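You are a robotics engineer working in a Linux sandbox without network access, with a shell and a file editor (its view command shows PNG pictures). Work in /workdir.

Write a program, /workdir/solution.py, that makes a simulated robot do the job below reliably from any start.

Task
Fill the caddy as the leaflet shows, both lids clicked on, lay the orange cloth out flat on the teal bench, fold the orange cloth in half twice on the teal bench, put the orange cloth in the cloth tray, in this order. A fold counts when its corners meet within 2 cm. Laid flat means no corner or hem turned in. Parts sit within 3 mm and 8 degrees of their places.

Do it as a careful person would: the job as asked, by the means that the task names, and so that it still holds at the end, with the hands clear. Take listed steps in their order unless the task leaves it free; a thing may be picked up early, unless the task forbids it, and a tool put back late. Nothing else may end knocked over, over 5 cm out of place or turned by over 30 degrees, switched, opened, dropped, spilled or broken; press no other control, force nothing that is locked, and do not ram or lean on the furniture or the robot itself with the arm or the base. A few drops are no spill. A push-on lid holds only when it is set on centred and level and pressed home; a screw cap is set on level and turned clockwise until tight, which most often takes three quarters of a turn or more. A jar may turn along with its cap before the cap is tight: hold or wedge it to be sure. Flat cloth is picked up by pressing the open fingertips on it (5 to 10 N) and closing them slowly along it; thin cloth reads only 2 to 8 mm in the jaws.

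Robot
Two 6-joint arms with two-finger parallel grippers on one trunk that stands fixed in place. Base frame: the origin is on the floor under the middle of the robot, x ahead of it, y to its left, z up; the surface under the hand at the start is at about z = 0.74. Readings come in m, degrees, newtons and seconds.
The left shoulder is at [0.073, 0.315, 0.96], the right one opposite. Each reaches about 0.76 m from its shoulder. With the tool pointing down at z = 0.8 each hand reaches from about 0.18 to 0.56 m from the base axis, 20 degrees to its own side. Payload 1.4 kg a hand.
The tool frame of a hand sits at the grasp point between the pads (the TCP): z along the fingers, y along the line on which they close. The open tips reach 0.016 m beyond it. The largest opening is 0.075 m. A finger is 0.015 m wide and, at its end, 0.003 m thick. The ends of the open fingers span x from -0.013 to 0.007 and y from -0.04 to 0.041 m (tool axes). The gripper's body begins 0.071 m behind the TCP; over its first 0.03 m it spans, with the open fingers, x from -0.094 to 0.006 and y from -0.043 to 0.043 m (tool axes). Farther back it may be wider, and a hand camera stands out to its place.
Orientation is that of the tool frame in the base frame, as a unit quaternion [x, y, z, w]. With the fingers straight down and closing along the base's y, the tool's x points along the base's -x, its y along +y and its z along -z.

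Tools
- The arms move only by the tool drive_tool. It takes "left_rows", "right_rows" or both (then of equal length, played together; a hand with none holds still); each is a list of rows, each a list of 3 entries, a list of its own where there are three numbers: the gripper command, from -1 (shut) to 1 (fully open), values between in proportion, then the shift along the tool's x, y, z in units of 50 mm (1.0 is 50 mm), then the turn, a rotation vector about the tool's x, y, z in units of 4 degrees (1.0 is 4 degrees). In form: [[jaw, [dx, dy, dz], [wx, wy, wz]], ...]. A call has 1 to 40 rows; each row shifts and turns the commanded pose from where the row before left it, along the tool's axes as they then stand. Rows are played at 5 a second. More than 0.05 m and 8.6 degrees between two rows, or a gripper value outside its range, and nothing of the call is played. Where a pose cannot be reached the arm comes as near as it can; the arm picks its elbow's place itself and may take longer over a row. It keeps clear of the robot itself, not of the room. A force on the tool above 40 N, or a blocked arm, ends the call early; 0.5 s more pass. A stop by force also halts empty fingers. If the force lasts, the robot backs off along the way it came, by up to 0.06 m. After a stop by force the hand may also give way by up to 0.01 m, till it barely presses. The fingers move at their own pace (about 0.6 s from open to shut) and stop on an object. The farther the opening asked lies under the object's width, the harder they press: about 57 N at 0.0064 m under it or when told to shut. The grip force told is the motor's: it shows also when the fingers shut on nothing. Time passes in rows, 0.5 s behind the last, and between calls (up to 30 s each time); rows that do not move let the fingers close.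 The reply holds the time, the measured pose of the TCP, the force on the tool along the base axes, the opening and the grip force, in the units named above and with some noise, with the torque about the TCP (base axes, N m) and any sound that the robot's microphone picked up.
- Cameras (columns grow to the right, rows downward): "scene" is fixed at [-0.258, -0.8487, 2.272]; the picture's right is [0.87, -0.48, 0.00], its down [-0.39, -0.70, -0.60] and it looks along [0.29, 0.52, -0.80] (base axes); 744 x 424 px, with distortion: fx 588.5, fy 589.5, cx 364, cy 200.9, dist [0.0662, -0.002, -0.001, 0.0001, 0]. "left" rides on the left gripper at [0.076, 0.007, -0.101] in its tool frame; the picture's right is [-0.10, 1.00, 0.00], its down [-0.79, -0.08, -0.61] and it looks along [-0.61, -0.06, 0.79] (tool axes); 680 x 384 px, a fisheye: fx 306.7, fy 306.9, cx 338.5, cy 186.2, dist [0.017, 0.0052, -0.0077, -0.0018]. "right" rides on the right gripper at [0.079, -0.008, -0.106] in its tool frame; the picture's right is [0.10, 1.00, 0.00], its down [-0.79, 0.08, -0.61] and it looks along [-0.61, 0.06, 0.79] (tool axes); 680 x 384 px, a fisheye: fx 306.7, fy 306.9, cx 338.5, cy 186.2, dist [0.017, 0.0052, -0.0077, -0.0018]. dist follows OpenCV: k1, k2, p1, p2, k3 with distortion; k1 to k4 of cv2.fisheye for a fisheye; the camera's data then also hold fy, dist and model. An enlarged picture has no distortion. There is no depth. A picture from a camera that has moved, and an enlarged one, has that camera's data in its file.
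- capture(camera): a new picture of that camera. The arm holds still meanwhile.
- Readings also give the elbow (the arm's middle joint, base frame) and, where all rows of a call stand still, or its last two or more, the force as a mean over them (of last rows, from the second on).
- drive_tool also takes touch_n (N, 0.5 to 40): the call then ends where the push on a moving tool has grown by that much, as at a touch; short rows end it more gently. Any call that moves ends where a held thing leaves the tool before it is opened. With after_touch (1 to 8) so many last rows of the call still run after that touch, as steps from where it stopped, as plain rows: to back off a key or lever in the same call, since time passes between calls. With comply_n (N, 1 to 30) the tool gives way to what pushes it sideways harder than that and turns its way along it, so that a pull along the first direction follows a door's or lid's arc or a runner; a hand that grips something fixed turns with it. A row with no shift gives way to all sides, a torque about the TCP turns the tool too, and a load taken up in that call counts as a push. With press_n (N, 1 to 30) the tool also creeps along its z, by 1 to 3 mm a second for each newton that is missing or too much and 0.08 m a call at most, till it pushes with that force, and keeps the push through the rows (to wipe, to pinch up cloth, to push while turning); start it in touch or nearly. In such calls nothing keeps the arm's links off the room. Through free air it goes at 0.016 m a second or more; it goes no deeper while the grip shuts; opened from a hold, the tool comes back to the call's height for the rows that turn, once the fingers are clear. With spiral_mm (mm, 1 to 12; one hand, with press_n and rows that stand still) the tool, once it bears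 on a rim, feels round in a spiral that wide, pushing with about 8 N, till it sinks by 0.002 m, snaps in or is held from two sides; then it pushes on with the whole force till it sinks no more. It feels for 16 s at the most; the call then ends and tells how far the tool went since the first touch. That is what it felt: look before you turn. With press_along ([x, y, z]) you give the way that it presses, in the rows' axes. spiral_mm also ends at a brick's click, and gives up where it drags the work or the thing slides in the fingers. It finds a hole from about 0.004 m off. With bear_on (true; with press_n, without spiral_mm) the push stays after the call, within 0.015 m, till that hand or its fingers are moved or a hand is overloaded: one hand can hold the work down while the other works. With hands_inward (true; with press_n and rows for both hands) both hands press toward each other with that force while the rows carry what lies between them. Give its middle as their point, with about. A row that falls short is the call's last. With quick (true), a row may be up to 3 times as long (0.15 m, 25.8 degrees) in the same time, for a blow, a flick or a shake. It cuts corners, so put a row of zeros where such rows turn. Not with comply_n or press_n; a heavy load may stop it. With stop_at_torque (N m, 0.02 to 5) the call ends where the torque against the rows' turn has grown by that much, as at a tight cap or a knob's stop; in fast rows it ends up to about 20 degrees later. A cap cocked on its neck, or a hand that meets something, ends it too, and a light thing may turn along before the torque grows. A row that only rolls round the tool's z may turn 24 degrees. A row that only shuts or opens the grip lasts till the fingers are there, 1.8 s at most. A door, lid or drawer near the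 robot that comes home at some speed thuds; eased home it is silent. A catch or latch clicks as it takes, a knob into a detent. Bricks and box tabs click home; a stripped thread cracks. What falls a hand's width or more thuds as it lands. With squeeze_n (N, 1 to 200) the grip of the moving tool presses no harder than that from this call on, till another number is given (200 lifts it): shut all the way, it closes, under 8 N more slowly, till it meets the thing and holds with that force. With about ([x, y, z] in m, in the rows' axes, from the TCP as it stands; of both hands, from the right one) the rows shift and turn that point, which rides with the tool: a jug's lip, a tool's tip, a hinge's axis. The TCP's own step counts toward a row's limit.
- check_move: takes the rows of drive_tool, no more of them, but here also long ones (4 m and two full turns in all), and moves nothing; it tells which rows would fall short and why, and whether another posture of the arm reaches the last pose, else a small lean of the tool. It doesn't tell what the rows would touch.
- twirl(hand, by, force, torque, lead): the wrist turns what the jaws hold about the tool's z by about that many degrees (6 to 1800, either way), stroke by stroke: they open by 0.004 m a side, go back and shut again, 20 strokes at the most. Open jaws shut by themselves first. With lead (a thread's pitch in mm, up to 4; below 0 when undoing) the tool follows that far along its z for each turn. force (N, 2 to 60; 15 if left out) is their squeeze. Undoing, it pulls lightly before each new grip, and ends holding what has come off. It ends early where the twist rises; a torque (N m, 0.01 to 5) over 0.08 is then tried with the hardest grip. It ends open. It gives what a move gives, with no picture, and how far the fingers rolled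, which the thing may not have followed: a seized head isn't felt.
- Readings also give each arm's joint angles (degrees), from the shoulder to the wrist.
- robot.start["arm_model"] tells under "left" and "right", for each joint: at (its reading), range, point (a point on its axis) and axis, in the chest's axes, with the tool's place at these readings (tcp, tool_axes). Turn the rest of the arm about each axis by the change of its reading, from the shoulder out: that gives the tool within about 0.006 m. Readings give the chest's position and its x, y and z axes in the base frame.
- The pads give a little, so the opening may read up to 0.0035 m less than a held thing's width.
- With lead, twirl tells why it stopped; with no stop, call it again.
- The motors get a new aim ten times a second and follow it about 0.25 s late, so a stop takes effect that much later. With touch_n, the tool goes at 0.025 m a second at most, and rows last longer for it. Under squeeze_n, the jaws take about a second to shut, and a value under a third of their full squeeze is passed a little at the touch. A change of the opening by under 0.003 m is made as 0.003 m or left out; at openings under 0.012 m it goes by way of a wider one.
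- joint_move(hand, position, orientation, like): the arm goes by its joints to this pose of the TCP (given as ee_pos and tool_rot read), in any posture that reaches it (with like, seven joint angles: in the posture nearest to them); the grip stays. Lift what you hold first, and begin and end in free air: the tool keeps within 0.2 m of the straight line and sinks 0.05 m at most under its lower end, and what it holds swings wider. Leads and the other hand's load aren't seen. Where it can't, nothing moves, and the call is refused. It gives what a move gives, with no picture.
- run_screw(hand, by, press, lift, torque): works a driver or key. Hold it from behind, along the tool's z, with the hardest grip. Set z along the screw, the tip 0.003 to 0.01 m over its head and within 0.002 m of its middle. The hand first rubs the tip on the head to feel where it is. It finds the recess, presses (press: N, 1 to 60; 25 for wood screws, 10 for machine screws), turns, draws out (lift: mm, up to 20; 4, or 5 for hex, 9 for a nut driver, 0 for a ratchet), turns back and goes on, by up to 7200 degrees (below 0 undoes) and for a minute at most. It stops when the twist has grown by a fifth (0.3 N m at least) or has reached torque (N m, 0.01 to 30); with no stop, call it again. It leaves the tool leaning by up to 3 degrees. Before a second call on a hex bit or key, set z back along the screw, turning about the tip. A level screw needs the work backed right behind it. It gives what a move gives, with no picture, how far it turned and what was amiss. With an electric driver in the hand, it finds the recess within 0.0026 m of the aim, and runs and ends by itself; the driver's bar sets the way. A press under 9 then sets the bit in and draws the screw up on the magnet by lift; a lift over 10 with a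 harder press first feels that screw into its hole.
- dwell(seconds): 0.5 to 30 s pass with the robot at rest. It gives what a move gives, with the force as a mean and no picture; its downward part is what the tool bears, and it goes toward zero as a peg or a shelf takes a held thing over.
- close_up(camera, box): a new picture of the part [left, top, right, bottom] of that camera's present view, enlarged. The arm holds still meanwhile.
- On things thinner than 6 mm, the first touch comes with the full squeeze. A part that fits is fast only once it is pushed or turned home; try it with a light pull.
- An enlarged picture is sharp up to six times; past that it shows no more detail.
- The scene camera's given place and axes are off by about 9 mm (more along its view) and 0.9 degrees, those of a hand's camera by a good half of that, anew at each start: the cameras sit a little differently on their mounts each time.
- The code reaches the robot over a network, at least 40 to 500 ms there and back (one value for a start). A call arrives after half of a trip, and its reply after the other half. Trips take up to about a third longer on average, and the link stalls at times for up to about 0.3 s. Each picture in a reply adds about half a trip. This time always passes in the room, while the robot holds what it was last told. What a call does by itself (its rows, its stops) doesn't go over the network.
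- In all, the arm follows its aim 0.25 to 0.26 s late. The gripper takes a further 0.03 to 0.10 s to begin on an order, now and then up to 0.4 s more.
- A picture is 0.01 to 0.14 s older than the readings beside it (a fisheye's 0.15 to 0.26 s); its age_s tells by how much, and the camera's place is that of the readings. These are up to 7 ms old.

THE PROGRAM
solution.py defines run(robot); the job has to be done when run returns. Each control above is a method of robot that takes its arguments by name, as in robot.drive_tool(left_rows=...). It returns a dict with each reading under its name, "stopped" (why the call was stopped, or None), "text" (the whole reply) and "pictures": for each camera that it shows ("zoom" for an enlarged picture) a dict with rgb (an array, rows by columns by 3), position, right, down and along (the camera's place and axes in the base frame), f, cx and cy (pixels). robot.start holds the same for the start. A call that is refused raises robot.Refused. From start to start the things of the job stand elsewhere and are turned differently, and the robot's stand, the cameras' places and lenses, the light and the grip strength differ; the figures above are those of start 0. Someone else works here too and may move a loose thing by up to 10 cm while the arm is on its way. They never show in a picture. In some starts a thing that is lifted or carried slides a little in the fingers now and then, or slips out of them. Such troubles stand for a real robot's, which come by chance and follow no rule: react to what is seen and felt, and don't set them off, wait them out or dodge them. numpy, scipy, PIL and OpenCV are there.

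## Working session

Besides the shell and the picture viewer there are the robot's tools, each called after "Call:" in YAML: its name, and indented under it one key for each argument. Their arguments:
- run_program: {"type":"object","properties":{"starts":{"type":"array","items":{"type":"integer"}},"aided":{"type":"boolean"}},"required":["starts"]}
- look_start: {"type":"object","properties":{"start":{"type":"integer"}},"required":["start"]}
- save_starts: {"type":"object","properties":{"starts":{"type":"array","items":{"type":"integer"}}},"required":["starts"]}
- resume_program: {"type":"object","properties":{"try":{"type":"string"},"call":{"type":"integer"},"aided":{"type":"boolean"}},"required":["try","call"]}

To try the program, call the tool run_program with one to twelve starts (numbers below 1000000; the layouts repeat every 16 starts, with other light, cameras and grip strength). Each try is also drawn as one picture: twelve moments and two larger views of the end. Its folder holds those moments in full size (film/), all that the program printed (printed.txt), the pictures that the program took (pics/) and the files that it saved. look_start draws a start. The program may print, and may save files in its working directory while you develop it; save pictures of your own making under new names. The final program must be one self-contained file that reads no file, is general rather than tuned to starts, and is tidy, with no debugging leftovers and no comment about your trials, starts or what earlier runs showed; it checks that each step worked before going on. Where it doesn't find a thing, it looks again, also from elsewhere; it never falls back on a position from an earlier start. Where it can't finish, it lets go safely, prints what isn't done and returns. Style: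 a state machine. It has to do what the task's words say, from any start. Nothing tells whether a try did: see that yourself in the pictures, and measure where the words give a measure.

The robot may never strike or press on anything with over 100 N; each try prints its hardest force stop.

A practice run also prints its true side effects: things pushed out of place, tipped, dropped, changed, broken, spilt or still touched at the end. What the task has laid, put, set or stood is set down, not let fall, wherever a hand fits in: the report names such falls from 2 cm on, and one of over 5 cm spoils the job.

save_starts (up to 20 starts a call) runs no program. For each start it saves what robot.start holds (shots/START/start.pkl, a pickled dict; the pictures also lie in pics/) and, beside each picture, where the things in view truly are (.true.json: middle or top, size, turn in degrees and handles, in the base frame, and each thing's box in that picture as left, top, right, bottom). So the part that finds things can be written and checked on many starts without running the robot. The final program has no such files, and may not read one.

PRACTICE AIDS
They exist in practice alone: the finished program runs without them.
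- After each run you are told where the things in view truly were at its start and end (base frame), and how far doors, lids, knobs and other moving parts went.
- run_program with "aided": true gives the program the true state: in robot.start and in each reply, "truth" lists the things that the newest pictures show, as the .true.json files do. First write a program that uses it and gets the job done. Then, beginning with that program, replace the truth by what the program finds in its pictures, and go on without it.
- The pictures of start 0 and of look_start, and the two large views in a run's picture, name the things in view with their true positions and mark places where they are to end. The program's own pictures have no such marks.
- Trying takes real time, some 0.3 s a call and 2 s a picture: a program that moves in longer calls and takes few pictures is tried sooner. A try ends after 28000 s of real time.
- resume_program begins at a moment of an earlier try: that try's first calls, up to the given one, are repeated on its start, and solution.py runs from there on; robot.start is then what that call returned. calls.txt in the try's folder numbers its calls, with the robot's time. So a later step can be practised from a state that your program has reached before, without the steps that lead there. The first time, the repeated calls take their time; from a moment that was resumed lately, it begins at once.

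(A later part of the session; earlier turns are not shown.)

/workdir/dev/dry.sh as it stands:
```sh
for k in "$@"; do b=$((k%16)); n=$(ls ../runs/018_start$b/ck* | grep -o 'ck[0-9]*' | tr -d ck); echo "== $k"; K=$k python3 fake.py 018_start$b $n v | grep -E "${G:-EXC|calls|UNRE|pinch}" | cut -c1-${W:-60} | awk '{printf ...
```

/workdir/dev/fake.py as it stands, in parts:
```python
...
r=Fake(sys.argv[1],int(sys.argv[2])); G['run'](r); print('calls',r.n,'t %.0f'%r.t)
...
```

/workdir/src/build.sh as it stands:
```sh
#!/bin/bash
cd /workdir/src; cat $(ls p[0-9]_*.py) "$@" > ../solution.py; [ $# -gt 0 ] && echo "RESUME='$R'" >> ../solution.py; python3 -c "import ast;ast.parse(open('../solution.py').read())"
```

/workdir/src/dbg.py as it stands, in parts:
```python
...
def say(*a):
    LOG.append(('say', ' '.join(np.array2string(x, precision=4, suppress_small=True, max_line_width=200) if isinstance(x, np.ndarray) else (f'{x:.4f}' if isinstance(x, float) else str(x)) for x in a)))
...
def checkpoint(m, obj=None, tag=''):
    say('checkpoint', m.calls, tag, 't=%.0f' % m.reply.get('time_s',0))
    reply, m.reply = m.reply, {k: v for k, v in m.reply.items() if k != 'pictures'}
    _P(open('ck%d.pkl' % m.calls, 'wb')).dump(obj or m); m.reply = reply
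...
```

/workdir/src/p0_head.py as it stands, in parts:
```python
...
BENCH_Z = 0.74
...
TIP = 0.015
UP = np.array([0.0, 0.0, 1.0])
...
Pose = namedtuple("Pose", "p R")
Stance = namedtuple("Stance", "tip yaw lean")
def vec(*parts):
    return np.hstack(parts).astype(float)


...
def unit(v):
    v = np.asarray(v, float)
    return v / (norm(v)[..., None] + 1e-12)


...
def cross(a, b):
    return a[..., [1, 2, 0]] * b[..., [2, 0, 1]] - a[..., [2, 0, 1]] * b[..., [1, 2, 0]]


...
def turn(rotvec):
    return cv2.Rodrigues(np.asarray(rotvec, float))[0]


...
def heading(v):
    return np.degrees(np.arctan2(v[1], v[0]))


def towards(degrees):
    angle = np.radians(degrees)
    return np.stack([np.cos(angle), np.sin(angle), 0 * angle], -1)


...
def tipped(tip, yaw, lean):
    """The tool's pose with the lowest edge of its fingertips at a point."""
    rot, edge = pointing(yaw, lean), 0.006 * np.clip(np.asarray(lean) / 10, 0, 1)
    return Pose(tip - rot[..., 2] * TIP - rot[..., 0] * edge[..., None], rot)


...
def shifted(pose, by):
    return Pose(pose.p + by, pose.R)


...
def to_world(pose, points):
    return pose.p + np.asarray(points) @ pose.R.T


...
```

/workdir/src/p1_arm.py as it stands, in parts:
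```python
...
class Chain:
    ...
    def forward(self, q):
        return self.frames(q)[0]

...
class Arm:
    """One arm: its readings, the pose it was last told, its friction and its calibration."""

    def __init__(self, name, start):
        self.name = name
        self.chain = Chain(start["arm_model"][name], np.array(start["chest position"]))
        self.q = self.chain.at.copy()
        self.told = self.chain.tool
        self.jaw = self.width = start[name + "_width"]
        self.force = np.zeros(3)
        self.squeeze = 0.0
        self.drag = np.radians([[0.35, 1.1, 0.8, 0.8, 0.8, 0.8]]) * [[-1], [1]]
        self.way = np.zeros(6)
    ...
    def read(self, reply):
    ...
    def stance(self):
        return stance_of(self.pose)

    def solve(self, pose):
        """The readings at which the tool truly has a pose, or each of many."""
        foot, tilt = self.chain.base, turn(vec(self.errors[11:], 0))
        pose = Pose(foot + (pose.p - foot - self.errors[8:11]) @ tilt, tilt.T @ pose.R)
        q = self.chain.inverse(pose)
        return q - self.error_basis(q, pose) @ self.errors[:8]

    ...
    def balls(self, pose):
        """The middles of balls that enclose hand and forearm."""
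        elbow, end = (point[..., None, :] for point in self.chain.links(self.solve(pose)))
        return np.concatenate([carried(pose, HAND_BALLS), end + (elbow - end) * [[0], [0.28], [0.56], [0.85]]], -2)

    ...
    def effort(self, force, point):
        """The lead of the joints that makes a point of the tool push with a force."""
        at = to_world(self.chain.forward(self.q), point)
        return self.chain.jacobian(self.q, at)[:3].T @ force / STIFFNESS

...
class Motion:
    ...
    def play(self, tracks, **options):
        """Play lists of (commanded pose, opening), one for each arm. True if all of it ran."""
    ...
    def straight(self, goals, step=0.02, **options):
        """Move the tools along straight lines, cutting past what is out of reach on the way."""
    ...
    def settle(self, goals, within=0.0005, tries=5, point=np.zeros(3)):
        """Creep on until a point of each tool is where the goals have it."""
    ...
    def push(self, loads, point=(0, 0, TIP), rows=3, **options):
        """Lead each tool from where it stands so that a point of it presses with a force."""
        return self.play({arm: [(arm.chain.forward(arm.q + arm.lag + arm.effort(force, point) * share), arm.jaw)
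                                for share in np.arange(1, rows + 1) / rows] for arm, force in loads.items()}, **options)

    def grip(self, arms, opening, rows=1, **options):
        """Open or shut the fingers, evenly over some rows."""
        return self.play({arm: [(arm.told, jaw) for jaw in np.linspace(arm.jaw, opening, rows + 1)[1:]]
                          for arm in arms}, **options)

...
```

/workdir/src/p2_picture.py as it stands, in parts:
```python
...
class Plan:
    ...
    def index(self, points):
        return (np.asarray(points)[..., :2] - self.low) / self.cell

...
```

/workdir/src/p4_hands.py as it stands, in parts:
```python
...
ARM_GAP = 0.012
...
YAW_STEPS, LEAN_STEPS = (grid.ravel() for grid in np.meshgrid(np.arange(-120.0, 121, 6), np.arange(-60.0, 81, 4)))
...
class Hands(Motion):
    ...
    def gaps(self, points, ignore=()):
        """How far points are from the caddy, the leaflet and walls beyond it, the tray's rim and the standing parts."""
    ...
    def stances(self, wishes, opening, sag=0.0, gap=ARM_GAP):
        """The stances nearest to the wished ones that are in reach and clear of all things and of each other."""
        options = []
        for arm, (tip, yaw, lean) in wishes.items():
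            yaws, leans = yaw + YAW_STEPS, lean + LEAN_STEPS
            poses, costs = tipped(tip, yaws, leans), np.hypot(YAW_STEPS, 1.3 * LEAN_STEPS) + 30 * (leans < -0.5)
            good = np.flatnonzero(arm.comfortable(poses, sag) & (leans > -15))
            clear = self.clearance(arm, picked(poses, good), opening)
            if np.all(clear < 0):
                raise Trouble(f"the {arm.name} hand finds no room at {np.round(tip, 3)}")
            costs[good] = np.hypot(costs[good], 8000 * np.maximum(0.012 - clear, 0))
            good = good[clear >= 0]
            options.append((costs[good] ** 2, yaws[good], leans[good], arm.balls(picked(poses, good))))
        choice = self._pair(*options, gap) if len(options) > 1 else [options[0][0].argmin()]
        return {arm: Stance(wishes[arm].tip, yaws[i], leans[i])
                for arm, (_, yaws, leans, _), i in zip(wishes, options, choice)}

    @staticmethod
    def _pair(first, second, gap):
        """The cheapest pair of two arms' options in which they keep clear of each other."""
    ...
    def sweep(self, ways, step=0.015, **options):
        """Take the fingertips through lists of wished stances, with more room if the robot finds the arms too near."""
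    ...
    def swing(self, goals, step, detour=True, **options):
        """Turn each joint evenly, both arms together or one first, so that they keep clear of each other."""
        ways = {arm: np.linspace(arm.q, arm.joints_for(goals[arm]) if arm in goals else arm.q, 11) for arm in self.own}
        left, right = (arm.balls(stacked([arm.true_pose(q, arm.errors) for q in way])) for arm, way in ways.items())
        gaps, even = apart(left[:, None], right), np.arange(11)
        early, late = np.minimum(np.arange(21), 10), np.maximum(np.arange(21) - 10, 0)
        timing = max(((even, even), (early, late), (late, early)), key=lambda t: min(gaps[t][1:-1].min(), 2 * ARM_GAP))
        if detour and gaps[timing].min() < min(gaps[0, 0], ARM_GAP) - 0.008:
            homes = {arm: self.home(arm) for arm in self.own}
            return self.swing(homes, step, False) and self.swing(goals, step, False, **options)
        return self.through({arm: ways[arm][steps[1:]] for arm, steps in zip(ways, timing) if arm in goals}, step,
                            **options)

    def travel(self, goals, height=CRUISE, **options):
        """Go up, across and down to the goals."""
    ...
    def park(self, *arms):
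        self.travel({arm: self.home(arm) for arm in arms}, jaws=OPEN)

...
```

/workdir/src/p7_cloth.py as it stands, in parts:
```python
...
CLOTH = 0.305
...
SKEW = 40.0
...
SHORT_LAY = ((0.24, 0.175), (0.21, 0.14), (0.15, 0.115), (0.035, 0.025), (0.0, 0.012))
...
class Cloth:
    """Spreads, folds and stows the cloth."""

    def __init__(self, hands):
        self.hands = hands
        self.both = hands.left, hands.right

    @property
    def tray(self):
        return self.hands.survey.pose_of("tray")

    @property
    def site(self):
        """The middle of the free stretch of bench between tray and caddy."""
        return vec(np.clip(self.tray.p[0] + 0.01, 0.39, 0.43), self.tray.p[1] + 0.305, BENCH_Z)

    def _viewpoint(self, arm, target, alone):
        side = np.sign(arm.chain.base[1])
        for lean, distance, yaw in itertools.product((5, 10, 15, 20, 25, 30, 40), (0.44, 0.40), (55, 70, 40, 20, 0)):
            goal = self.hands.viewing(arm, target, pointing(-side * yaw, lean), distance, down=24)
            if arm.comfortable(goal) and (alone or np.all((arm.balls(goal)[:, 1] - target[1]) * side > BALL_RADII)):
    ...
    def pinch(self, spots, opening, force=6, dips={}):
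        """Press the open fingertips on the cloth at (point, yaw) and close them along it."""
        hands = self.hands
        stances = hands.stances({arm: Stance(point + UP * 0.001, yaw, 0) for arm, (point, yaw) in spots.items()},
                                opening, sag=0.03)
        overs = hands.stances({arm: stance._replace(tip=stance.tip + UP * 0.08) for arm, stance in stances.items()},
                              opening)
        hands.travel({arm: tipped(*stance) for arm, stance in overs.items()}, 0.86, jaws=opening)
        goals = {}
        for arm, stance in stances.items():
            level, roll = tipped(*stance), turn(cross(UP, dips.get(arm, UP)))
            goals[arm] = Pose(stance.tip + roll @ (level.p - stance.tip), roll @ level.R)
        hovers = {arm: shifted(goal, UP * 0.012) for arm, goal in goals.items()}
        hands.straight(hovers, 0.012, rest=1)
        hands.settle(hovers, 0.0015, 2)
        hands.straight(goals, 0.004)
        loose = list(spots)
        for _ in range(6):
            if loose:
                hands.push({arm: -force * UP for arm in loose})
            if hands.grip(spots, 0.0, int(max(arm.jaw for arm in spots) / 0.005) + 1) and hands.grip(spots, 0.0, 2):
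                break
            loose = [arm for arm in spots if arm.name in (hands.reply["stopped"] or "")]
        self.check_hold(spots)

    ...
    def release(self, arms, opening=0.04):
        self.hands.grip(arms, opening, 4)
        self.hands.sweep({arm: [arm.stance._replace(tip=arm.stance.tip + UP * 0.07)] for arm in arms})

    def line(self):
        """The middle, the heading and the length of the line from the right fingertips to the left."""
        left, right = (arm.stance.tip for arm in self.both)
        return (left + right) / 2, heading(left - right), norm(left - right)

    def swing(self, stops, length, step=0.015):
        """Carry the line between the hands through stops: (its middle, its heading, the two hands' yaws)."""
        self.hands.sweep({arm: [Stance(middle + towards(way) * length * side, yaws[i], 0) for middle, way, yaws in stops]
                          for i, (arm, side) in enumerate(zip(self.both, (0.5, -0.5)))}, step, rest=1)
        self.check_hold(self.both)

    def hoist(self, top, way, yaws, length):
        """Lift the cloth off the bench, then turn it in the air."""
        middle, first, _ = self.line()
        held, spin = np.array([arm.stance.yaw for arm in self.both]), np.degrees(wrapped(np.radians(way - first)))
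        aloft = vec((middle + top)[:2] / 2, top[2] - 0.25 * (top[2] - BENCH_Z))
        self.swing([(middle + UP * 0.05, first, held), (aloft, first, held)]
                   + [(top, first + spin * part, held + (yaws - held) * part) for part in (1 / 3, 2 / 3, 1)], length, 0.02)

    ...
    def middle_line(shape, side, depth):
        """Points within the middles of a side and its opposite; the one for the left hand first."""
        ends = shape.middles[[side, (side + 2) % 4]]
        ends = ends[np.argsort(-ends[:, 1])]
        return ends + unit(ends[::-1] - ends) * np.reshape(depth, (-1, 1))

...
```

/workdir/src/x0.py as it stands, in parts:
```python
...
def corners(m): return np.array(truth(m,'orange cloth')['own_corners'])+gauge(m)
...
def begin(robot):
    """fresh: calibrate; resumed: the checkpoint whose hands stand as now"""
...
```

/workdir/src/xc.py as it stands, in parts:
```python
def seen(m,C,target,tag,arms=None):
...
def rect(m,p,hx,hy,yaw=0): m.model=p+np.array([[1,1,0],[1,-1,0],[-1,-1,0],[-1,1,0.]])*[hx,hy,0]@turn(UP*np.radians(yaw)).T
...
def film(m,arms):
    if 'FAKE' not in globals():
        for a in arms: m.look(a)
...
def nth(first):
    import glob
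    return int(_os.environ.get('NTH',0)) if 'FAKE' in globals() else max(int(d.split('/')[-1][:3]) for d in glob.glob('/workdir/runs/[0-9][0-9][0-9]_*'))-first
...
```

View /workdir/v/a.png

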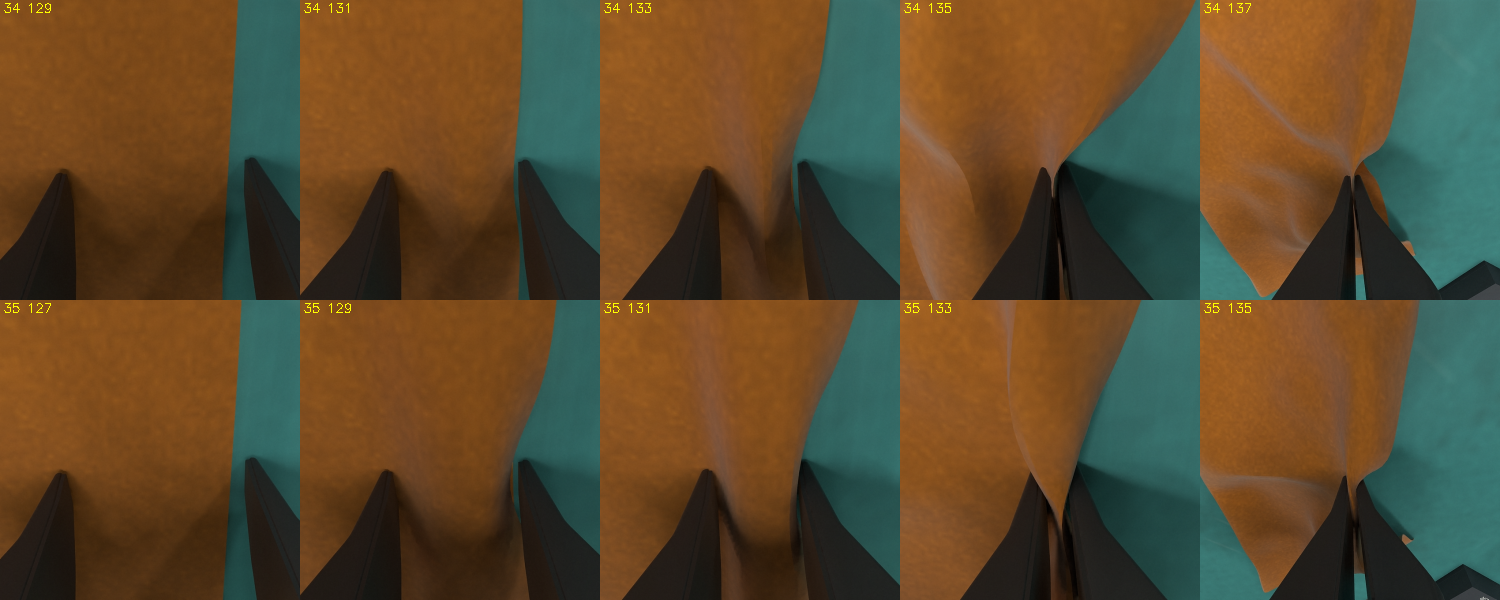

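```bash
cd /workdir/src; cat > x6.py <<'E'

def turnover(m,C,s,depth,opening,apex,spin,yl,yr,over=0.,low=.014):
    side=int(np.argmin(s.lengths[:2]+s.lengths[2:])); side+=2*(s.middles[side+2][0]<s.middles[side][0])
    pairs=[(side,(side+3)%4),((side+1)%4,(side+2)%4)]; pairs.sort(key=lambda p:-s.corners[p[0]][1])
    u=unit(s.middles[(side+2)%4]-s.middles[side]); H=heading(u); spots={}; ends={}
    for arm,(a,b),sg,y0 in zip(C.both,pairs,(1,-1),(yl,yr)):
        v=cross(UP,u)*sg; spots[arm]=(s.corners[a]+unit(u-v)*depth,H+y0); ends[arm]=s.corners[b]+unit(-u-v)*depth+u*over
    C.pinch(spots,opening); film(m,C.both); ways={}
    for arm,sp in zip(C.both,spin):
        st=arm.stance; ways[arm]=[Stance(st.tip+(ends[arm]-st.tip)*f+UP*h,st.yaw+sp*g,0) for f,h,g in ((.08,.25*apex,0),(.3,.8*apex,.2),(.5,apex,.5),(.7,.8*apex,.8),(.92,.3*apex,1),(1,low,1))]
    m.sweep(ways,.012,rest=1); g={a:tipped(ends[a]+UP*low,*a.stance[1:]) for a in C.both}; m.settle(g,.002,2); film(m,C.both); C.release(C.both); return s.centre+u*.076
VAR=[(.018,.06,.12,(-90,0),-45,45),(.018,.06,.12,(0,0),-45,45)]
def work(robot):
    m=begin(robot); C=Cloth(m); c=vec(.42,-.0,.74); rect(m,c,.15,.075,SKEW); v=VAR[nth(36)]; say(v)
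    s=seen(m,C,c,'fold1')
    c=turnover(m,C,s,*v); rect(m,c,.075,.075); s=seen(m,C,c,'fold2'); checkpoint(m)
E
R=028_start20/ck112 ./build.sh dbg.py x0.py xc.py x6.py; cd ../dev;  G="EXC|UNR|calls|pinch|drop" W=120 bash dry.sh 4 | cut -c1-900
```

```text
== 4
calls 24 t 49 |   pinch 43 l -5/37/0 w2.0 [-7, 10, -12] r 85/97/38 w2.0 [-9, -6, -10] |   drop 45 l -65/20 w2.0 [486, 136, 755] r 85/48 w2.0 [565, 41, 754] | 
```

```bash
cd /workdir/src; python3 - <<'E'
s=open('p4_hands.py').read()
s=s.replace("poses, costs = tipped(tip, yaws, leans), np.hypot(YAW_STEPS, 1.3 * LEAN_STEPS) + 30 * (leans < -0.5)",
"poses = tipped(tip, yaws, leans)\n            costs = np.hypot(arm.strictness * YAW_STEPS, 1.3 * LEAN_STEPS) + 30 * (leans < -0.5)")
open('p4_hands.py','w').write(s)
s=open('p1_arm.py').read()
s=s.replace('''last told, its friction and its calibration."""
''','''last told, its friction and its calibration."""

    strictness = 1.0
''')
open('p1_arm.py','w').write(s)
s=open('x6.py').read()
s=s.replace("    C.pinch(spots,opening); film","    m.left.strictness,m.right.strictness=5,.5; C.pinch(spots,opening); m.left.strictness=2; film")
open('x6.py','w').write(s)
E
R=028_start20/ck112 ./build.sh dbg.py x0.py xc.py x6.py; cd ../dev;  G="EXC|UNR|calls|pinch|drop" W=120 bash dry.sh 4 | cut -c1-900;  NTH=1 G="EXC|UNR|calls|pinch|drop" W=120 bash dry.sh 4 | cut -c1-900
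```

```text
== 4
calls 24 t 50 |   pinch 43 l -5/19/-4 w2.0 [-4, 8, -13] r 85/97/46 w2.0 [-8, -8, -11] |   drop 45 l -71/24 w2.0 [485, 136, 754] r 79/44 w2.0 [565, 41, 754] | 
== 4
calls 24 t 47 |   pinch 43 l -5/19/-4 w2.0 [-4, 8, -13] r 85/97/46 w2.0 [-8, -8, -11] |   drop 45 l 31/0 w2.0 [486, 136, 755] r 85/48 w2.0 [565, 41, 754] | 
```

```bash
cd /workdir/src; python3 - <<'E'
s=open('x6.py').read()
a=s.index("    m.left.strictness"); b=s.index("VAR=")
s=s[:a]+"""    L,R=C.both; m.park(R); L.strictness=5; C.pinch({L:spots[L]},opening); L.strictness=1; film(m,[L])
    m.sweep({L:[Stance(L.stance.tip+UP*.012,H,0)]}); p,y=spots[R]
    st=m.stances({L:L.stance,R:Stance(p+UP*.001,y,0)},opening,sag=.03); m.sweep({L:[st[L]]})
    m.travel({R:tipped(*m.stances({R:Stance(p+UP*.1-cross(UP,u)*.08,*st[R][1:])},opening)[R])},.86,jaws=opening)
    m.straight({R:shifted(tipped(*st[R]),UP*.012)},.012,rest=1); m.straight({R:tipped(*st[R])},.004); m.push({R:-6*UP}); m.grip([R],0.,13); m.grip([R],0.,2); say('R',R.width,st[R][1:],st[L][1:]); ways={}
    for arm,y1 in zip(C.both,(H+spin[0],H+45)):
        st=arm.stance; ways[arm]=[Stance(st.tip+(ends[arm]-st.tip)*f+UP*h,st.yaw+(y1-st.yaw)*g,0) for f,h,g in ((.08,.25*apex,0),(.3,.8*apex,.2),(.5,apex,.5),(.7,.8*apex,.8),(.92,.3*apex,1),(1,low,1))]
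    m.sweep(ways,.012,rest=1); g={a:tipped(vec(ends[a][:2],BENCH_Z+low),*a.stance[1:]) for a in C.both}; m.settle(g,.002,2); film(m,C.both)
    if spin[1] is None: C.release(C.both)
    else:
        m.grip([R],.04,4); m.straight({R:shifted(R.pose,UP*.06-cross(UP,u)*.05)}); m.park(R); m.sweep({L:[Stance(L.stance.tip,H+spin[1],0)]},rest=1); film(m,[L]); C.release([L])
    return s.centre+u*.076
"""+s[b:]
s=s.replace("VAR=[(.018,.06,.12,(-90,0),-45,45),(.018,.06,.12,(0,0),-45,45)]","VAR=[(.018,.06,.12,(-45,-135),-45,45),(.018,.06,.12,(0,None),-45,45)]")
open('x6.py','w').write(s)
E
R=028_start20/ck112 ./build.sh dbg.py x0.py xc.py x6.py; cd ../dev;  G="EXC|UNR|calls|pinch|drop|R " W=120 bash dry.sh 4 | cut -c1-900;  NTH=1 G="EXC|UNR|calls|pinch|drop" W=120 bash dry.sh 4 | cut -c1-900
```

```text
== 4
EXC Trouble('the right hand cannot reach [ 0.597 -0.005  0.829]') | calls 26 t 60 |   pinch 44 l -5/-5/-5 w2.0 [-3, 5, -13] | R 0.0020 (np.float64(97.0), np.float64(32.0)) (np.float64(46.00721909054185), np.float64(-0.005029170589840636)) | EXC Trouble('the right hand cannot reach [ 0.597 -0.005  0.829]') [('work', 1439), ('turnover', 1433), ('straight', 444) | 
== 4
calls 34 t 71 |   pinch 44 l -5/-5/-5 w2.0 [-3, 5, -13] |   drop 55 l 40/0 w2.0 [485, 136, 754] r 79/44 w2.0 [565, 41, 754] | 
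```

```bash
cd /workdir/src; sed -i 's/UP\*.06-cross(UP,u)\*.05/UP*.05-towards(R.stance.yaw)*.06/' x6.py; R=028_start20/ck112 ./build.sh dbg.py x0.py xc.py x6.py; cd ../dev;  G="EXC|UNR|calls|drop" W=120 bash dry.sh 4 | cut -c1-900
```

```text
== 4
calls 39 t 89 |   drop 60 l -95/-0 w2.0 [485, 136, 754] | 
```

Call:
resume_program:
  try: "028_start20"
  call: 112
  aided: true

```text
start 20: the program ran to its end; ended at 353 s after 47 calls; force stops 0; side effects: none; picture: runs/036_start20/film.png
truly, at the start (base frame, m): blue pump dispenser middle [0.353, 0.221, 0.777], turned -99.0 degrees; white swab tube middle [0.337, 0.405, 0.779], turned -62.0 degrees; yellow cleaner dropper middle [0.336, 0.497, 0.785], turned -129.0 degrees; red dust blower middle [0.235, 0.38, 0.79], turned -4.0 degrees; steel dispenser lid middle [0.251, 0.295, 0.747], turned -146.0 degrees; green tube lid middle [0.488, 0.452, 0.747], turned 153.0 degrees; orange cloth middle [0.409, -0.073, 0.757], its own corners [[0.433, -0.067, 0.741], [0.447, -0.13, 0.74], [0.293, -0.056, 0.741], [0.367, 0.072, 0.742]], 31% lying open; teal bench top [0.49, 0.05, 0.74], turned -90.0 degrees; cloth tray top [0.385, -0.35, 0.744], turned -90.0 degrees; cleaning caddy middle [0.485, 0.31, 0.753], turned -90.0 degrees; leaflet middle [0.649, 0.372, 0.873], turned -93.0 degrees; cloth tray middle [0.385, -0.35, 0.752], turned -90.0 degrees
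truly, at the end (base frame, m): blue pump dispenser middle [0.353, 0.221, 0.777], turned -99.0 degrees; white swab tube middle [0.337, 0.405, 0.779], turned -62.0 degrees; yellow cleaner dropper middle [0.336, 0.497, 0.785], turned -129.0 degrees; red dust blower middle [0.235, 0.38, 0.79], turned -4.0 degrees; steel dispenser lid middle [0.251, 0.295, 0.747], turned -146.0 degrees; green tube lid middle [0.488, 0.452, 0.747], turned 153.0 degrees; orange cloth middle [0.491, 0.068, 0.749], its own corners [[0.485, 0.157, 0.741], [0.502, 0.146, 0.741], [0.512, 0.139, 0.759], [0.524, 0.146, 0.778]], 21% lying open; teal bench top [0.49, 0.05, 0.74], turned -90.0 degrees; cloth tray top [0.385, -0.35, 0.744], turned -90.0 degrees; cleaning caddy middle [0.485, 0.31, 0.753], turned -90.0 degrees; cloth tray middle [0.385, -0.35, 0.752], turned -90.0 degrees; leaflet middle [0.654, 0.372, 0.873], turned -92.0 degrees
```

Call:
resume_program:
  try: "028_start20"
  call: 112
  aided: true

```text
start 20: the program ran to its end; ended at 345 s after 41 calls; force stops 0; side effects: none; picture: runs/037_start20/film.png
truly, at the start (base frame, m): blue pump dispenser middle [0.353, 0.221, 0.777], turned -99.0 degrees; white swab tube middle [0.337, 0.405, 0.779], turned -62.0 degrees; yellow cleaner dropper middle [0.336, 0.497, 0.785], turned -129.0 degrees; red dust blower middle [0.235, 0.38, 0.79], turned -4.0 degrees; steel dispenser lid middle [0.251, 0.295, 0.747], turned -146.0 degrees; green tube lid middle [0.488, 0.452, 0.747], turned 153.0 degrees; orange cloth middle [0.409, -0.073, 0.757], its own corners [[0.433, -0.067, 0.741], [0.447, -0.13, 0.74], [0.293, -0.056, 0.741], [0.367, 0.072, 0.742]], 31% lying open; teal bench top [0.49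, 0.05, 0.74], turned -90.0 degrees; cloth tray top [0.385, -0.35, 0.744], turned -90.0 degrees; cleaning caddy middle [0.485, 0.31, 0.753], turned -90.0 degrees; leaflet middle [0.649, 0.372, 0.873], turned -93.0 degrees; cloth tray middle [0.385, -0.35, 0.752], turned -90.0 degrees
truly, at the end (base frame, m): blue pump dispenser middle [0.353, 0.221, 0.777], turned -99.0 degrees; white swab tube middle [0.337, 0.405, 0.779], turned -62.0 degrees; yellow cleaner dropper middle [0.336, 0.497, 0.785], turned -129.0 degrees; red dust blower middle [0.235, 0.38, 0.79], turned -4.0 degrees; steel dispenser lid middle [0.251, 0.295, 0.747], turned -146.0 degrees; green tube lid middle [0.488, 0.452, 0.747], turned 153.0 degrees; orange cloth middle [0.496, 0.071, 0.749], its own corners [[0.485, 0.157, 0.741], [0.504, 0.145, 0.741], [0.525, 0.15, 0.769], [0.541, 0.149, 0.785]], 23% lying open; teal bench top [0.49, 0.05, 0.74], turned -90.0 degrees; cloth tray top [0.385, -0.35, 0.744], turned -90.0 degrees; cleaning caddy middle [0.485, 0.31, 0.753], turned -90.0 degrees; cloth tray middle [0.385, -0.35, 0.752], turned -90.0 degrees; leaflet middle [0.65, 0.372, 0.873], turned -93.0 degrees
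```

```bash
cd /workdir/dev; cat ../runs/03[67]*/say.txt | grep -v fold1 | cut -c1-200; python3 fv.py 36,37 400 fold2
```

```text
(0.018, 0.06, 0.12, (-45, -135), -45, 45)
  pinch 128 l -7/-7/1 w3.5 [2, -2, -1]
R 0.0000 (np.float64(101.12175373703565), np.float64(36.0)) (np.float64(43.2538713790972), np.float64(0.1336236485309402))
  drop 150 l -96/0 w3.2 [509, 130, 754]
fold2 159 open 0.2100 top 0.7820 A0.21 len [157, 148, 107, 166] span [88, 90, 91, 99] miss [5, 120, 166, 128] gaps [43, 55]
checkpoint 159  t=0
(0.018, 0.06, 0.12, (0, None), -45, 45)
  pinch 128 l -7/-7/0 w3.4 [2, -1, -1]
R 0.0000 (np.float64(101.11069693140445), np.float64(32.0)) (np.float64(49.07255877581282), np.float64(0.1381027125805188))
  drop 144 l 38/3 w3.4 [506, 129, 758] r 77/47 w0.0 [592, 31, 754]
fold2 153 open 0.2300 top 0.7890 A0.22 len [155, 78, 185, 201] span [98, 97, 87, 102] miss [107, 176, 127, 15] gaps [58, 72]
checkpoint 153  t=0
```

```bash
cd /workdir/dev; python3 fv.py 36,37 400 fold2; ls ../runs | tail -3
```

```text
035_start20
036_start20
037_start20
```

View /workdir/v/a.png

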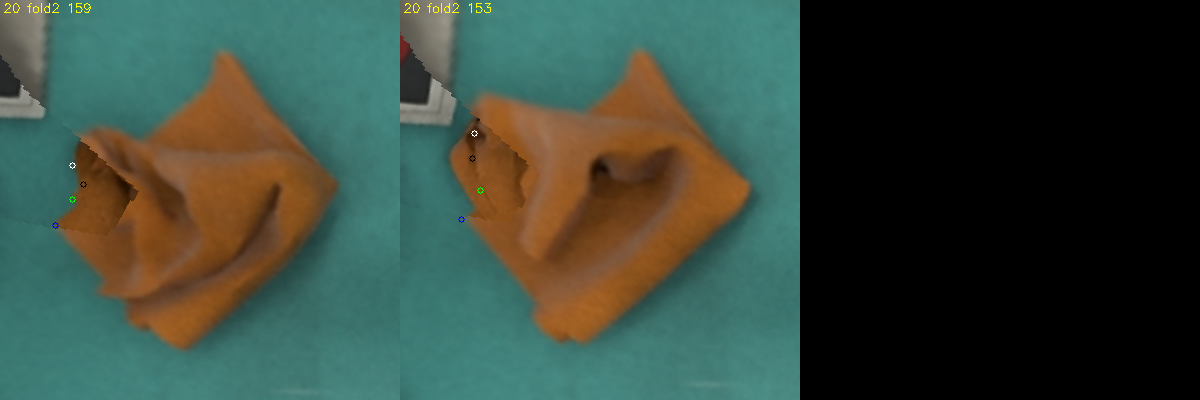

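```bash
cd /workdir/src; python3 - <<'E'
s=open('p4_hands.py').read()
s=s.replace("""        choice = self._pair(*options, gap) if len(options) > 1 else [options[0][0].argmin()]
        return {arm: Stance(wishes[arm].tip, yaws[i], leans[i])
                for arm, (_, yaws, leans, _), i in zip(wishes, options, choice)}
""","""        options += [(np.zeros(1), None, None, arm.balls(arm.pose)[None]) for arm in self.own if arm not in wishes]
        return {arm: Stance(wishes[arm].tip, yaws[i], leans[i])
                for arm, (_, yaws, leans, _), i in zip(wishes, options, self._pair(*options, gap))}
""")
s=s.replace("""        if detour and gaps[timing].min() < min(gaps[0, 0], ARM_GAP) - 0.008:""","""        if detour and gaps[timing].min() < min(gaps[0, 0], ARM_GAP) - 0.008 and not any(arm.laden for arm in ways):""")
open('p4_hands.py','w').write(s)
s=open('p1_arm.py').read()
s=s.replace('''    def solve(self, pose):
''','''    @property
    def laden(self):
        return self.width > self.jaw + 0.0008 and self.jaw < 0.001

    def solve(self, pose):
''')
open('p1_arm.py','w').write(s)
s=open('p7_cloth.py').read()
s=s.replace('''        stances = hands.stances({arm: Stance(point + UP * 0.001, yaw, 0) for arm, (point, yaw) in spots.items()},
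                                opening, sag=0.03)
        overs = hands.stances({arm: stance._replace(tip=stance.tip + UP * 0.08) for arm, stance in stances.items()},
                              opening)
        hands.travel({arm: tipped(*stance) for arm, stance in overs.items()}, 0.86, jaws=opening)
''','''        wishes = {arm: Stance(point + UP * 0.001, yaw, 0) for arm, (point, yaw) in spots.items()}
        holders = {arm: arm.stance for arm in self.both if arm.laden and arm not in spots}
        if holders:
            aside = hands.stances({**wishes, **holders}, opening, 0.03, ARM_GAP + 0.008)
            hands.sweep({arm: [aside[arm]] for arm in holders})
        stances = hands.stances(wishes, opening, sag=0.03)
        overs = hands.stances({arm: stance._replace(tip=tipped(*stance).p - tipped(*stance).R[:, 2] * 0.06)
                               for arm, stance in stances.items()}, opening)
        hands.travel({arm: tipped(*stance) for arm, stance in overs.items()}, 0.82 if holders else 0.86, jaws=opening)
''')
open('p7_cloth.py','w').write(s)
E
cat > x6.py <<'E'

def gather(m,arm,edge,inward,yaw,opening,outside,h0,h1,force,lead,cap=16):
    inner=edge+inward*(opening-outside); arm.strictness=5
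    st=m.stances({arm:Stance(inner-inward*opening/2+UP*.001,yaw,0)},opening,sag=.03)[arm]; arm.strictness=1
    def at(jaw,h):
        dip=min(np.arctan2(h,jaw),np.radians(cap)); c=inner-inward*jaw/2+UP*((jaw/2+.003)*np.sin(dip))
        lv=tipped(c,st.yaw,st.lean); r=turn(cross(UP,-inward)*dip); return Pose(c+r@(lv.p-c),r@lv.R)
    g=at(opening,h0); m.travel({arm:shifted(g,UP*.08)},.86,jaws=opening); hv={arm:shifted(g,UP*.012)}
    m.straight(hv,.012,rest=1); m.settle(hv,.001,3); m.straight({arm:g},.004); m.push({arm:-force*UP})
    def rep(t):
        P=arm.pose; o=to_world(P,[[0,arm.width/2,TIP],[0,-arm.width/2,TIP]]); o=o[np.argsort(o@inward)]
        say(t,'w%.1f'%(arm.width*1e3),'in',((o-edge)@inward*1e3).round(1),'z',((o[:,2]-BENCH_Z)*1e3).round(1))
    rep('down'); base=arm.q+arm.lag-arm.solve(g); jaws=np.arange(opening-.004,.003,-.004); tr=[]
    for k,j in enumerate(jaws):
        f=min((k+1)/4,1); tr.append((arm.chain.forward(arm.solve(at(j,h0+(h1-h0)*f))+base+arm.effort(inward*lead*f,(0,0,TIP))),j))
    m.play({arm:tr+[(tr[-1][0],0.)]*5}); rep('shut')
def hung(m,C,s,*v):
    L,R=C.both; side=int(np.argmax(s.lengths[:2]+s.lengths[2:])); e=C.middle_line(s,side,0); inward=unit(e[1]-e[0]); first=heading(-inward)
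    m.park(R); gather(m,L,e[0],inward,first-90,*v); m.sweep({L:[L.stance._replace(tip=L.stance.tip+UP*.012-inward*.01)]})
    C.pinch({R:(e[1]-inward*.016,first)},.05)
    centre=vec(.37,0,BENCH_Z); way=180; crease=centre+towards(180)*CLOTH/4
    stops=[(crease-towards(way)*back+UP*h,90,np.array([0,90.])) for back,h in SHORT_LAY]; length=C.line()[2]+.003
    C.hoist(*stops[0],length); C.swing(stops[1:],length,.012); C.release(C.both); return centre
def turnover(m,C,s,depth,opening,apex,spin,over=0.,low=.014):
    side=int(np.argmin(s.lengths[:2]+s.lengths[2:])); side+=2*(s.middles[side+2][0]<s.middles[side][0])
    pairs=[(side,(side+3)%4),((side+1)%4,(side+2)%4)]; pairs.sort(key=lambda p:-s.corners[p[0]][1])
    u=unit(s.middles[(side+2)%4]-s.middles[side]); H=heading(u); spots={}; ends={}
    for arm,(a,b),sg in zip(C.both,pairs,(1,-1)):
        v=cross(UP,u)*sg; spots[arm]=(s.corners[a]+unit(u-v)*depth,H-45*sg); ends[arm]=s.corners[b]+unit(-u-v)*depth+u*over
    L,R=C.both; m.park(R); L.strictness=5; C.pinch({L:spots[L]},opening); L.strictness=1
    m.sweep({L:[Stance(L.stance.tip+UP*.012,H,0)]}); C.pinch({R:spots[R]},opening); ways={}
    for arm,y1 in zip(C.both,(H+spin,H+45)):
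        st=arm.stance; ways[arm]=[Stance(st.tip+(ends[arm]-st.tip)*f+UP*h,st.yaw+(y1-st.yaw)*g,0) for f,h,g in ((.08,.25*apex,0),(.3,.8*apex,.2),(.5,apex,.5),(.7,.8*apex,.8),(.92,.3*apex,1),(1,low,1))]
    m.sweep(ways,.012,rest=1); g={a:tipped(vec(ends[a][:2],BENCH_Z+low),*a.stance[1:]) for a in C.both}; m.settle(g,.002,2); film(m,C.both); C.release(C.both)
    return s.centre+u*.076
VAR=[(hung,(.06,.008,.003,.003,5,2)),(turnover,(.014,.055,.11,0,-.01))]
def work(robot):
    m=begin(robot); C=Cloth(m); c=vec(.42,-.0,.74); rect(m,c,.15,.075,SKEW); f,v=VAR[nth(38)]; say(v)
    s=seen(m,C,c,'fold1')
    c=f(m,C,s,*v); rect(m,c,.075,.075); s=seen(m,C,c,'fold2'); checkpoint(m)
E
R=028_start20/ck112 ./build.sh dbg.py x0.py xc.py x6.py; cd ../dev; for n in 0 1; do NTH=$n G="EXC|UNR|calls|pinch|drop" W=120 bash dry.sh 4 | cut -c1-900; done
```

```text
== 4
calls 34 t 78 |   pinch 52 r 130/112/46 w2.0 [-8, -9, -21] |   drop 55 l 12/-0 w2.0 [294, 54, 752] r 78/44 w2.0 [294, -54, 752] | 
== 4
calls 33 t 68 |   pinch 44 l -5/-5/-8 w2.0 [-1, 3, -13] |   pinch 52 r 85/97/31 w2.0 [-9, -5, -9] |   drop 54 l 46/0 w2.0 [478, 134, 754] r 79/40 w2.0 [561, 34, 754] | 
```

Call:
resume_program:
  try: "028_start20"
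  call: 112
  aided: true

```text
start 20: the program ran to its end; ended at 306 s after 24 calls; force stops 0; side effects: wiping cloth is still touched; picture: runs/038_start20/film.png
truly, at the start (base frame, m): blue pump dispenser middle [0.353, 0.221, 0.777], turned -99.0 degrees; white swab tube middle [0.337, 0.405, 0.779], turned -62.0 degrees; yellow cleaner dropper middle [0.336, 0.497, 0.785], turned -129.0 degrees; red dust blower middle [0.235, 0.38, 0.79], turned -4.0 degrees; steel dispenser lid middle [0.251, 0.295, 0.747], turned -146.0 degrees; green tube lid middle [0.488, 0.452, 0.747], turned 153.0 degrees; orange cloth middle [0.409, -0.073, 0.757], its own corners [[0.433, -0.067, 0.741], [0.447, -0.13, 0.74], [0.293, -0.056, 0.741], [0.367, 0.072, 0.742]], 31% lying open; teal bench top [0.49, 0.05, 0.74], turned -90.0 degrees; cloth tray top [0.385, -0.35, 0.744], turned -90.0 degrees; cleaning caddy middle [0.485, 0.31, 0.753], turned -90.0 degrees; leaflet middle [0.649, 0.372, 0.873], turned -93.0 degrees; cloth tray middle [0.385, -0.35, 0.752], turned -90.0 degrees
truly, at the end (base frame, m): blue pump dispenser middle [0.353, 0.221, 0.777], turned -99.0 degrees; white swab tube middle [0.337, 0.405, 0.779], turned -62.0 degrees; yellow cleaner dropper middle [0.336, 0.497, 0.785], turned -129.0 degrees; steel dispenser lid middle [0.251, 0.295, 0.747], turned -146.0 degrees; green tube lid middle [0.488, 0.452, 0.747], turned 153.0 degrees; orange cloth middle [0.425, 0.007, 0.746], its own corners [[0.481, 0.161, 0.741], [0.491, 0.154, 0.741], [0.274, -0.048, 0.742], [0.27, -0.024, 0.742]], 44% lying open; teal bench top [0.49, 0.05, 0.74], turned -90.0 degrees; cloth tray top [0.385, -0.35, 0.744], turned -90.0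 degrees; cleaning caddy middle [0.485, 0.31, 0.753], turned -90.0 degrees; cloth tray middle [0.385, -0.35, 0.752], turned -90.0 degrees; leaflet middle [0.649, 0.372, 0.873], turned -93.0 degrees
EXC Trouble('the cloth is not in the fingers')
```

Call:
resume_program:
  try: "028_start20"
  call: 112
  aided: true

```text
start 20: the program ran to its end; ended at 305 s after 26 calls; force stops 0; side effects: wiping cloth is still touched; picture: runs/039_start20/film.png
truly, at the start (base frame, m): blue pump dispenser middle [0.353, 0.221, 0.777], turned -99.0 degrees; white swab tube middle [0.337, 0.405, 0.779], turned -62.0 degrees; yellow cleaner dropper middle [0.336, 0.497, 0.785], turned -129.0 degrees; red dust blower middle [0.235, 0.38, 0.79], turned -4.0 degrees; steel dispenser lid middle [0.251, 0.295, 0.747], turned -146.0 degrees; green tube lid middle [0.488, 0.452, 0.747], turned 153.0 degrees; orange cloth middle [0.409, -0.073, 0.757], its own corners [[0.433, -0.067, 0.741], [0.447, -0.13, 0.74], [0.293, -0.056, 0.741], [0.367, 0.072, 0.742]], 31% lying open; teal bench top [0.49, 0.05, 0.74], turned -90.0 degrees; cloth tray top [0.385, -0.35, 0.744], turned -90.0 degrees; cleaning caddy middle [0.485, 0.31, 0.753], turned -90.0 degrees; leaflet middle [0.649, 0.372, 0.873], turned -93.0 degrees; cloth tray middle [0.385, -0.35, 0.752], turned -90.0 degrees
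truly, at the end (base frame, m): blue pump dispenser middle [0.353, 0.221, 0.777], turned -99.0 degrees; white swab tube middle [0.337, 0.405, 0.779], turned -62.0 degrees; yellow cleaner dropper middle [0.336, 0.497, 0.785], turned -129.0 degrees; steel dispenser lid middle [0.251, 0.295, 0.747], turned -146.0 degrees; green tube lid middle [0.488, 0.452, 0.747], turned 153.0 degrees; orange cloth middle [0.425, 0.001, 0.745], its own corners [[0.487, 0.155, 0.742], [0.503, 0.146, 0.743], [0.282, -0.047, 0.75], [0.274, -0.054, 0.756]], 46% lying open; teal bench top [0.49, 0.05, 0.74], turned -90.0 degrees; cloth tray top [0.385, -0.35, 0.744], turned -90.0 degrees; cloth tray middle [0.385, -0.35, 0.752], turned -90.0 degrees; cleaning caddy middle [0.485, 0.31, 0.753], turned -90.0 degrees
EXC Trouble('the cloth is not in the fingers')
```

```bash
cd /workdir/dev; cat ../runs/03[89]*/say.txt | grep -v fold1 | cut -c1-200; python3 fv.py 38,39 400 fold2
```

```text
(0.06, 0.008, 0.003, 0.003, 5, 2)
down w59.6 in [-7.7 51.8] z [-0.7  2.3]
shut w6.5 in [28.  34.3] z [0.2 1.5]
  pinch 136 r 130/124/40 w0.0 [1, -3, -3]
EXC Trouble('the cloth is not in the fingers') [('work', 1463), ('hung', 1443), ('_p', 1395), ('pinch', 1227), ('check_hold', 1232)]
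(0.014, 0.055, 0.11, 0, -0.01)
  pinch 128 l -7/-7/-3 w3.5 [5, -1, 0]
  pinch 138 r 83/101/32 w0.0 [0, -2, -2]
EXC Trouble('the cloth is not in the fingers') [('work', 1463), ('turnover', 1454), ('_p', 1395), ('pinch', 1227), ('check_hold', 1232)]Traceback (most recent call last):
  File "/workdir/dev/fv.py", line 17, in <module>
    k=int(os.environ.get("N",1400//W)); ims+=[ims[0]*0]*(-len(ims)%k); cv2.imwrite('/workdir/v/a.png',np.vstack([np.hstack(ims[i:i+k]) for i in range(0,len(ims),k)]))
                                              ~~~^^^
IndexError: list index out of range
```

```bash
cd /workdir/src; python3 - <<'E'
s=open('x6.py').read()
s=s.replace("""    st=m.stances({arm:Stance(inner-inward*opening/2+UP*.001,yaw,0)},opening,sag=.03)[arm]; arm.strictness=1
""","""    w={arm:Stance(inner-inward*opening/2+UP*.001,yaw,0)}; m.right.strictness=.5; m.sweep({m.right:[m.stances({**w,m.right:m.right.stance},opening,.03,ARM_GAP+.008)[m.right]]})
    st=m.stances(w,opening,sag=.03)[arm]; arm.strictness=m.right.strictness=1; say(st[1:],m.right.stance[1:])
""")
s=s.replace("m.travel({arm:shifted(g,UP*.08)},.86,jaws=opening)","m.travel({arm:shifted(g,UP*.08)},.82,jaws=opening)")
s=s.replace("""    m.park(R); gather(m,L,e[0],inward,first-90,*v); m.sweep({L:[L.stance._replace(tip=L.stance.tip+UP*.012-inward*.01)]})
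    C.pinch({R:(e[1]-inward*.016,first)},.05)
""","""    m.park(L); C.pinch({R:(e[1]-inward*.016,first)},.05); m.sweep({R:[R.stance._replace(tip=R.stance.tip+UP*.008)]}); gather(m,L,e[0],inward,first-90,*v)
""")
s=s.replace("""    L,R=C.both; m.park(R); L.strictness=5; C.pinch({L:spots[L]},opening); L.strictness=1
    m.sweep({L:[Stance(L.stance.tip+UP*.012,H,0)]}); C.pinch({R:spots[R]},opening); ways={}
""","""    L,R=C.both; m.park(L); C.pinch({R:spots[R]},opening); m.sweep({R:[R.stance._replace(tip=R.stance.tip+UP*.012)]})
    L.strictness,R.strictness=5,.5; C.pinch({L:spots[L]},opening); L.strictness=R.strictness=1; ways={}
""").replace('nth(38)','nth(40)')
open('x6.py','w').write(s)
E
R=028_start20/ck112 ./build.sh dbg.py x0.py xc.py x6.py; cd ../dev; for n in 0 1; do NTH=$n G="EXC|UNR|calls|pinch|drop|np" W=120 bash dry.sh 4 | cut -c1-900; done
```

```text
== 4
calls 33 t 77 |   pinch 44 r 130/130/1 w2.0 [-12, -6, -19] | (np.float64(40.0), np.float64(-8.0)) (np.float64(100.07644183562425), np.float64(41.09381743352169)) |   drop 54 l 18/0 w2.0 [294, 45, 752] r 84/52 w2.0 [294, -45, 752] | 
== 4
calls 33 t 66 |   pinch 44 r 85/85/0 w2.0 [-6, -1, -9] |   pinch 52 l -5/19/-4 w2.0 [-4, 8, -12] |   drop 54 l 46/0 w2.0 [478, 133, 754] r 79/40 w2.0 [562, 34, 755] | 
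```

Call:
resume_program:
  try: "028_start20"
  call: 112
  aided: true

```text
start 20: the program ran to its end; ended at 356 s after 38 calls; force stops 0; side effects: none; picture: runs/040_start20/film.png
truly, at the start (base frame, m): blue pump dispenser middle [0.353, 0.221, 0.777], turned -99.0 degrees; white swab tube middle [0.337, 0.405, 0.779], turned -62.0 degrees; yellow cleaner dropper middle [0.336, 0.497, 0.785], turned -129.0 degrees; red dust blower middle [0.235, 0.38, 0.79], turned -4.0 degrees; steel dispenser lid middle [0.251, 0.295, 0.747], turned -146.0 degrees; green tube lid middle [0.488, 0.452, 0.747], turned 153.0 degrees; orange cloth middle [0.409, -0.073, 0.757], its own corners [[0.433, -0.067, 0.741], [0.447, -0.13, 0.74], [0.293, -0.056, 0.741], [0.367, 0.072, 0.742]], 31% lying open; teal bench top [0.49, 0.05, 0.74], turned -90.0 degrees; cloth tray top [0.385, -0.35, 0.744], turned -90.0 degrees; cleaning caddy middle [0.485, 0.31, 0.753], turned -90.0 degrees; leaflet middle [0.649, 0.372, 0.873], turned -93.0 degrees; cloth tray middle [0.385, -0.35, 0.752], turned -90.0 degrees
truly, at the end (base frame, m): blue pump dispenser middle [0.353, 0.221, 0.777], turned -99.0 degrees; white swab tube middle [0.337, 0.405, 0.779], turned -62.0 degrees; yellow cleaner dropper middle [0.336, 0.497, 0.785], turned -129.0 degrees; red dust blower middle [0.235, 0.38, 0.79], turned -4.0 degrees; steel dispenser lid middle [0.251, 0.295, 0.747], turned -146.0 degrees; green tube lid middle [0.488, 0.452, 0.747], turned 153.0 degrees; orange cloth middle [0.351, 0.005, 0.751], its own corners [[0.443, 0.051, 0.741], [0.431, 0.075, 0.748], [0.404, 0.094, 0.741], [0.352, 0.095, 0.741]], 26% lying open; teal bench top [0.49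, 0.05, 0.74], turned -90.0 degrees; cloth tray top [0.385, -0.35, 0.744], turned -90.0 degrees; cloth tray middle [0.385, -0.35, 0.752], turned -90.0 degrees; cleaning caddy middle [0.485, 0.31, 0.753], turned -90.0 degrees
```

Call:
resume_program:
  try: "028_start20"
  call: 112
  aided: true

```text
start 20: the program ran to its end; ended at 297 s after 24 calls; force stops 0; side effects: wiping cloth is still touched; picture: runs/041_start20/film.png
truly, at the start (base frame, m): blue pump dispenser middle [0.353, 0.221, 0.777], turned -99.0 degrees; white swab tube middle [0.337, 0.405, 0.779], turned -62.0 degrees; yellow cleaner dropper middle [0.336, 0.497, 0.785], turned -129.0 degrees; red dust blower middle [0.235, 0.38, 0.79], turned -4.0 degrees; steel dispenser lid middle [0.251, 0.295, 0.747], turned -146.0 degrees; green tube lid middle [0.488, 0.452, 0.747], turned 153.0 degrees; orange cloth middle [0.409, -0.073, 0.757], its own corners [[0.433, -0.067, 0.741], [0.447, -0.13, 0.74], [0.293, -0.056, 0.741], [0.367, 0.072, 0.742]], 31% lying open; teal bench top [0.49, 0.05, 0.74], turned -90.0 degrees; cloth tray top [0.385, -0.35, 0.744], turned -90.0 degrees; cleaning caddy middle [0.485, 0.31, 0.753], turned -90.0 degrees; leaflet middle [0.649, 0.372, 0.873], turned -93.0 degrees; cloth tray middle [0.385, -0.35, 0.752], turned -90.0 degrees
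truly, at the end (base frame, m): blue pump dispenser middle [0.353, 0.221, 0.777], turned -99.0 degrees; white swab tube middle [0.337, 0.405, 0.779], turned -62.0 degrees; yellow cleaner dropper middle [0.336, 0.497, 0.785], turned -129.0 degrees; red dust blower middle [0.235, 0.38, 0.79], turned -4.0 degrees; steel dispenser lid middle [0.251, 0.295, 0.747], turned -146.0 degrees; green tube lid middle [0.488, 0.452, 0.747], turned 153.0 degrees; orange cloth middle [0.426, -0.023, 0.748], its own corners [[0.5, 0.127, 0.745], [0.509, 0.128, 0.745], [0.274, -0.074, 0.741], [0.271, -0.068, 0.745]], 46% lying open; teal bench top [0.49, 0.05, 0.74], turned -90.0 degrees; cloth tray top [0.385, -0.35, 0.744], turned -90.0 degrees; cloth tray middle [0.385, -0.35, 0.752], turned -90.0 degrees; cleaning caddy middle [0.485, 0.31, 0.753], turned -90.0 degrees
EXC Trouble('the cloth is not in the fingers')
```

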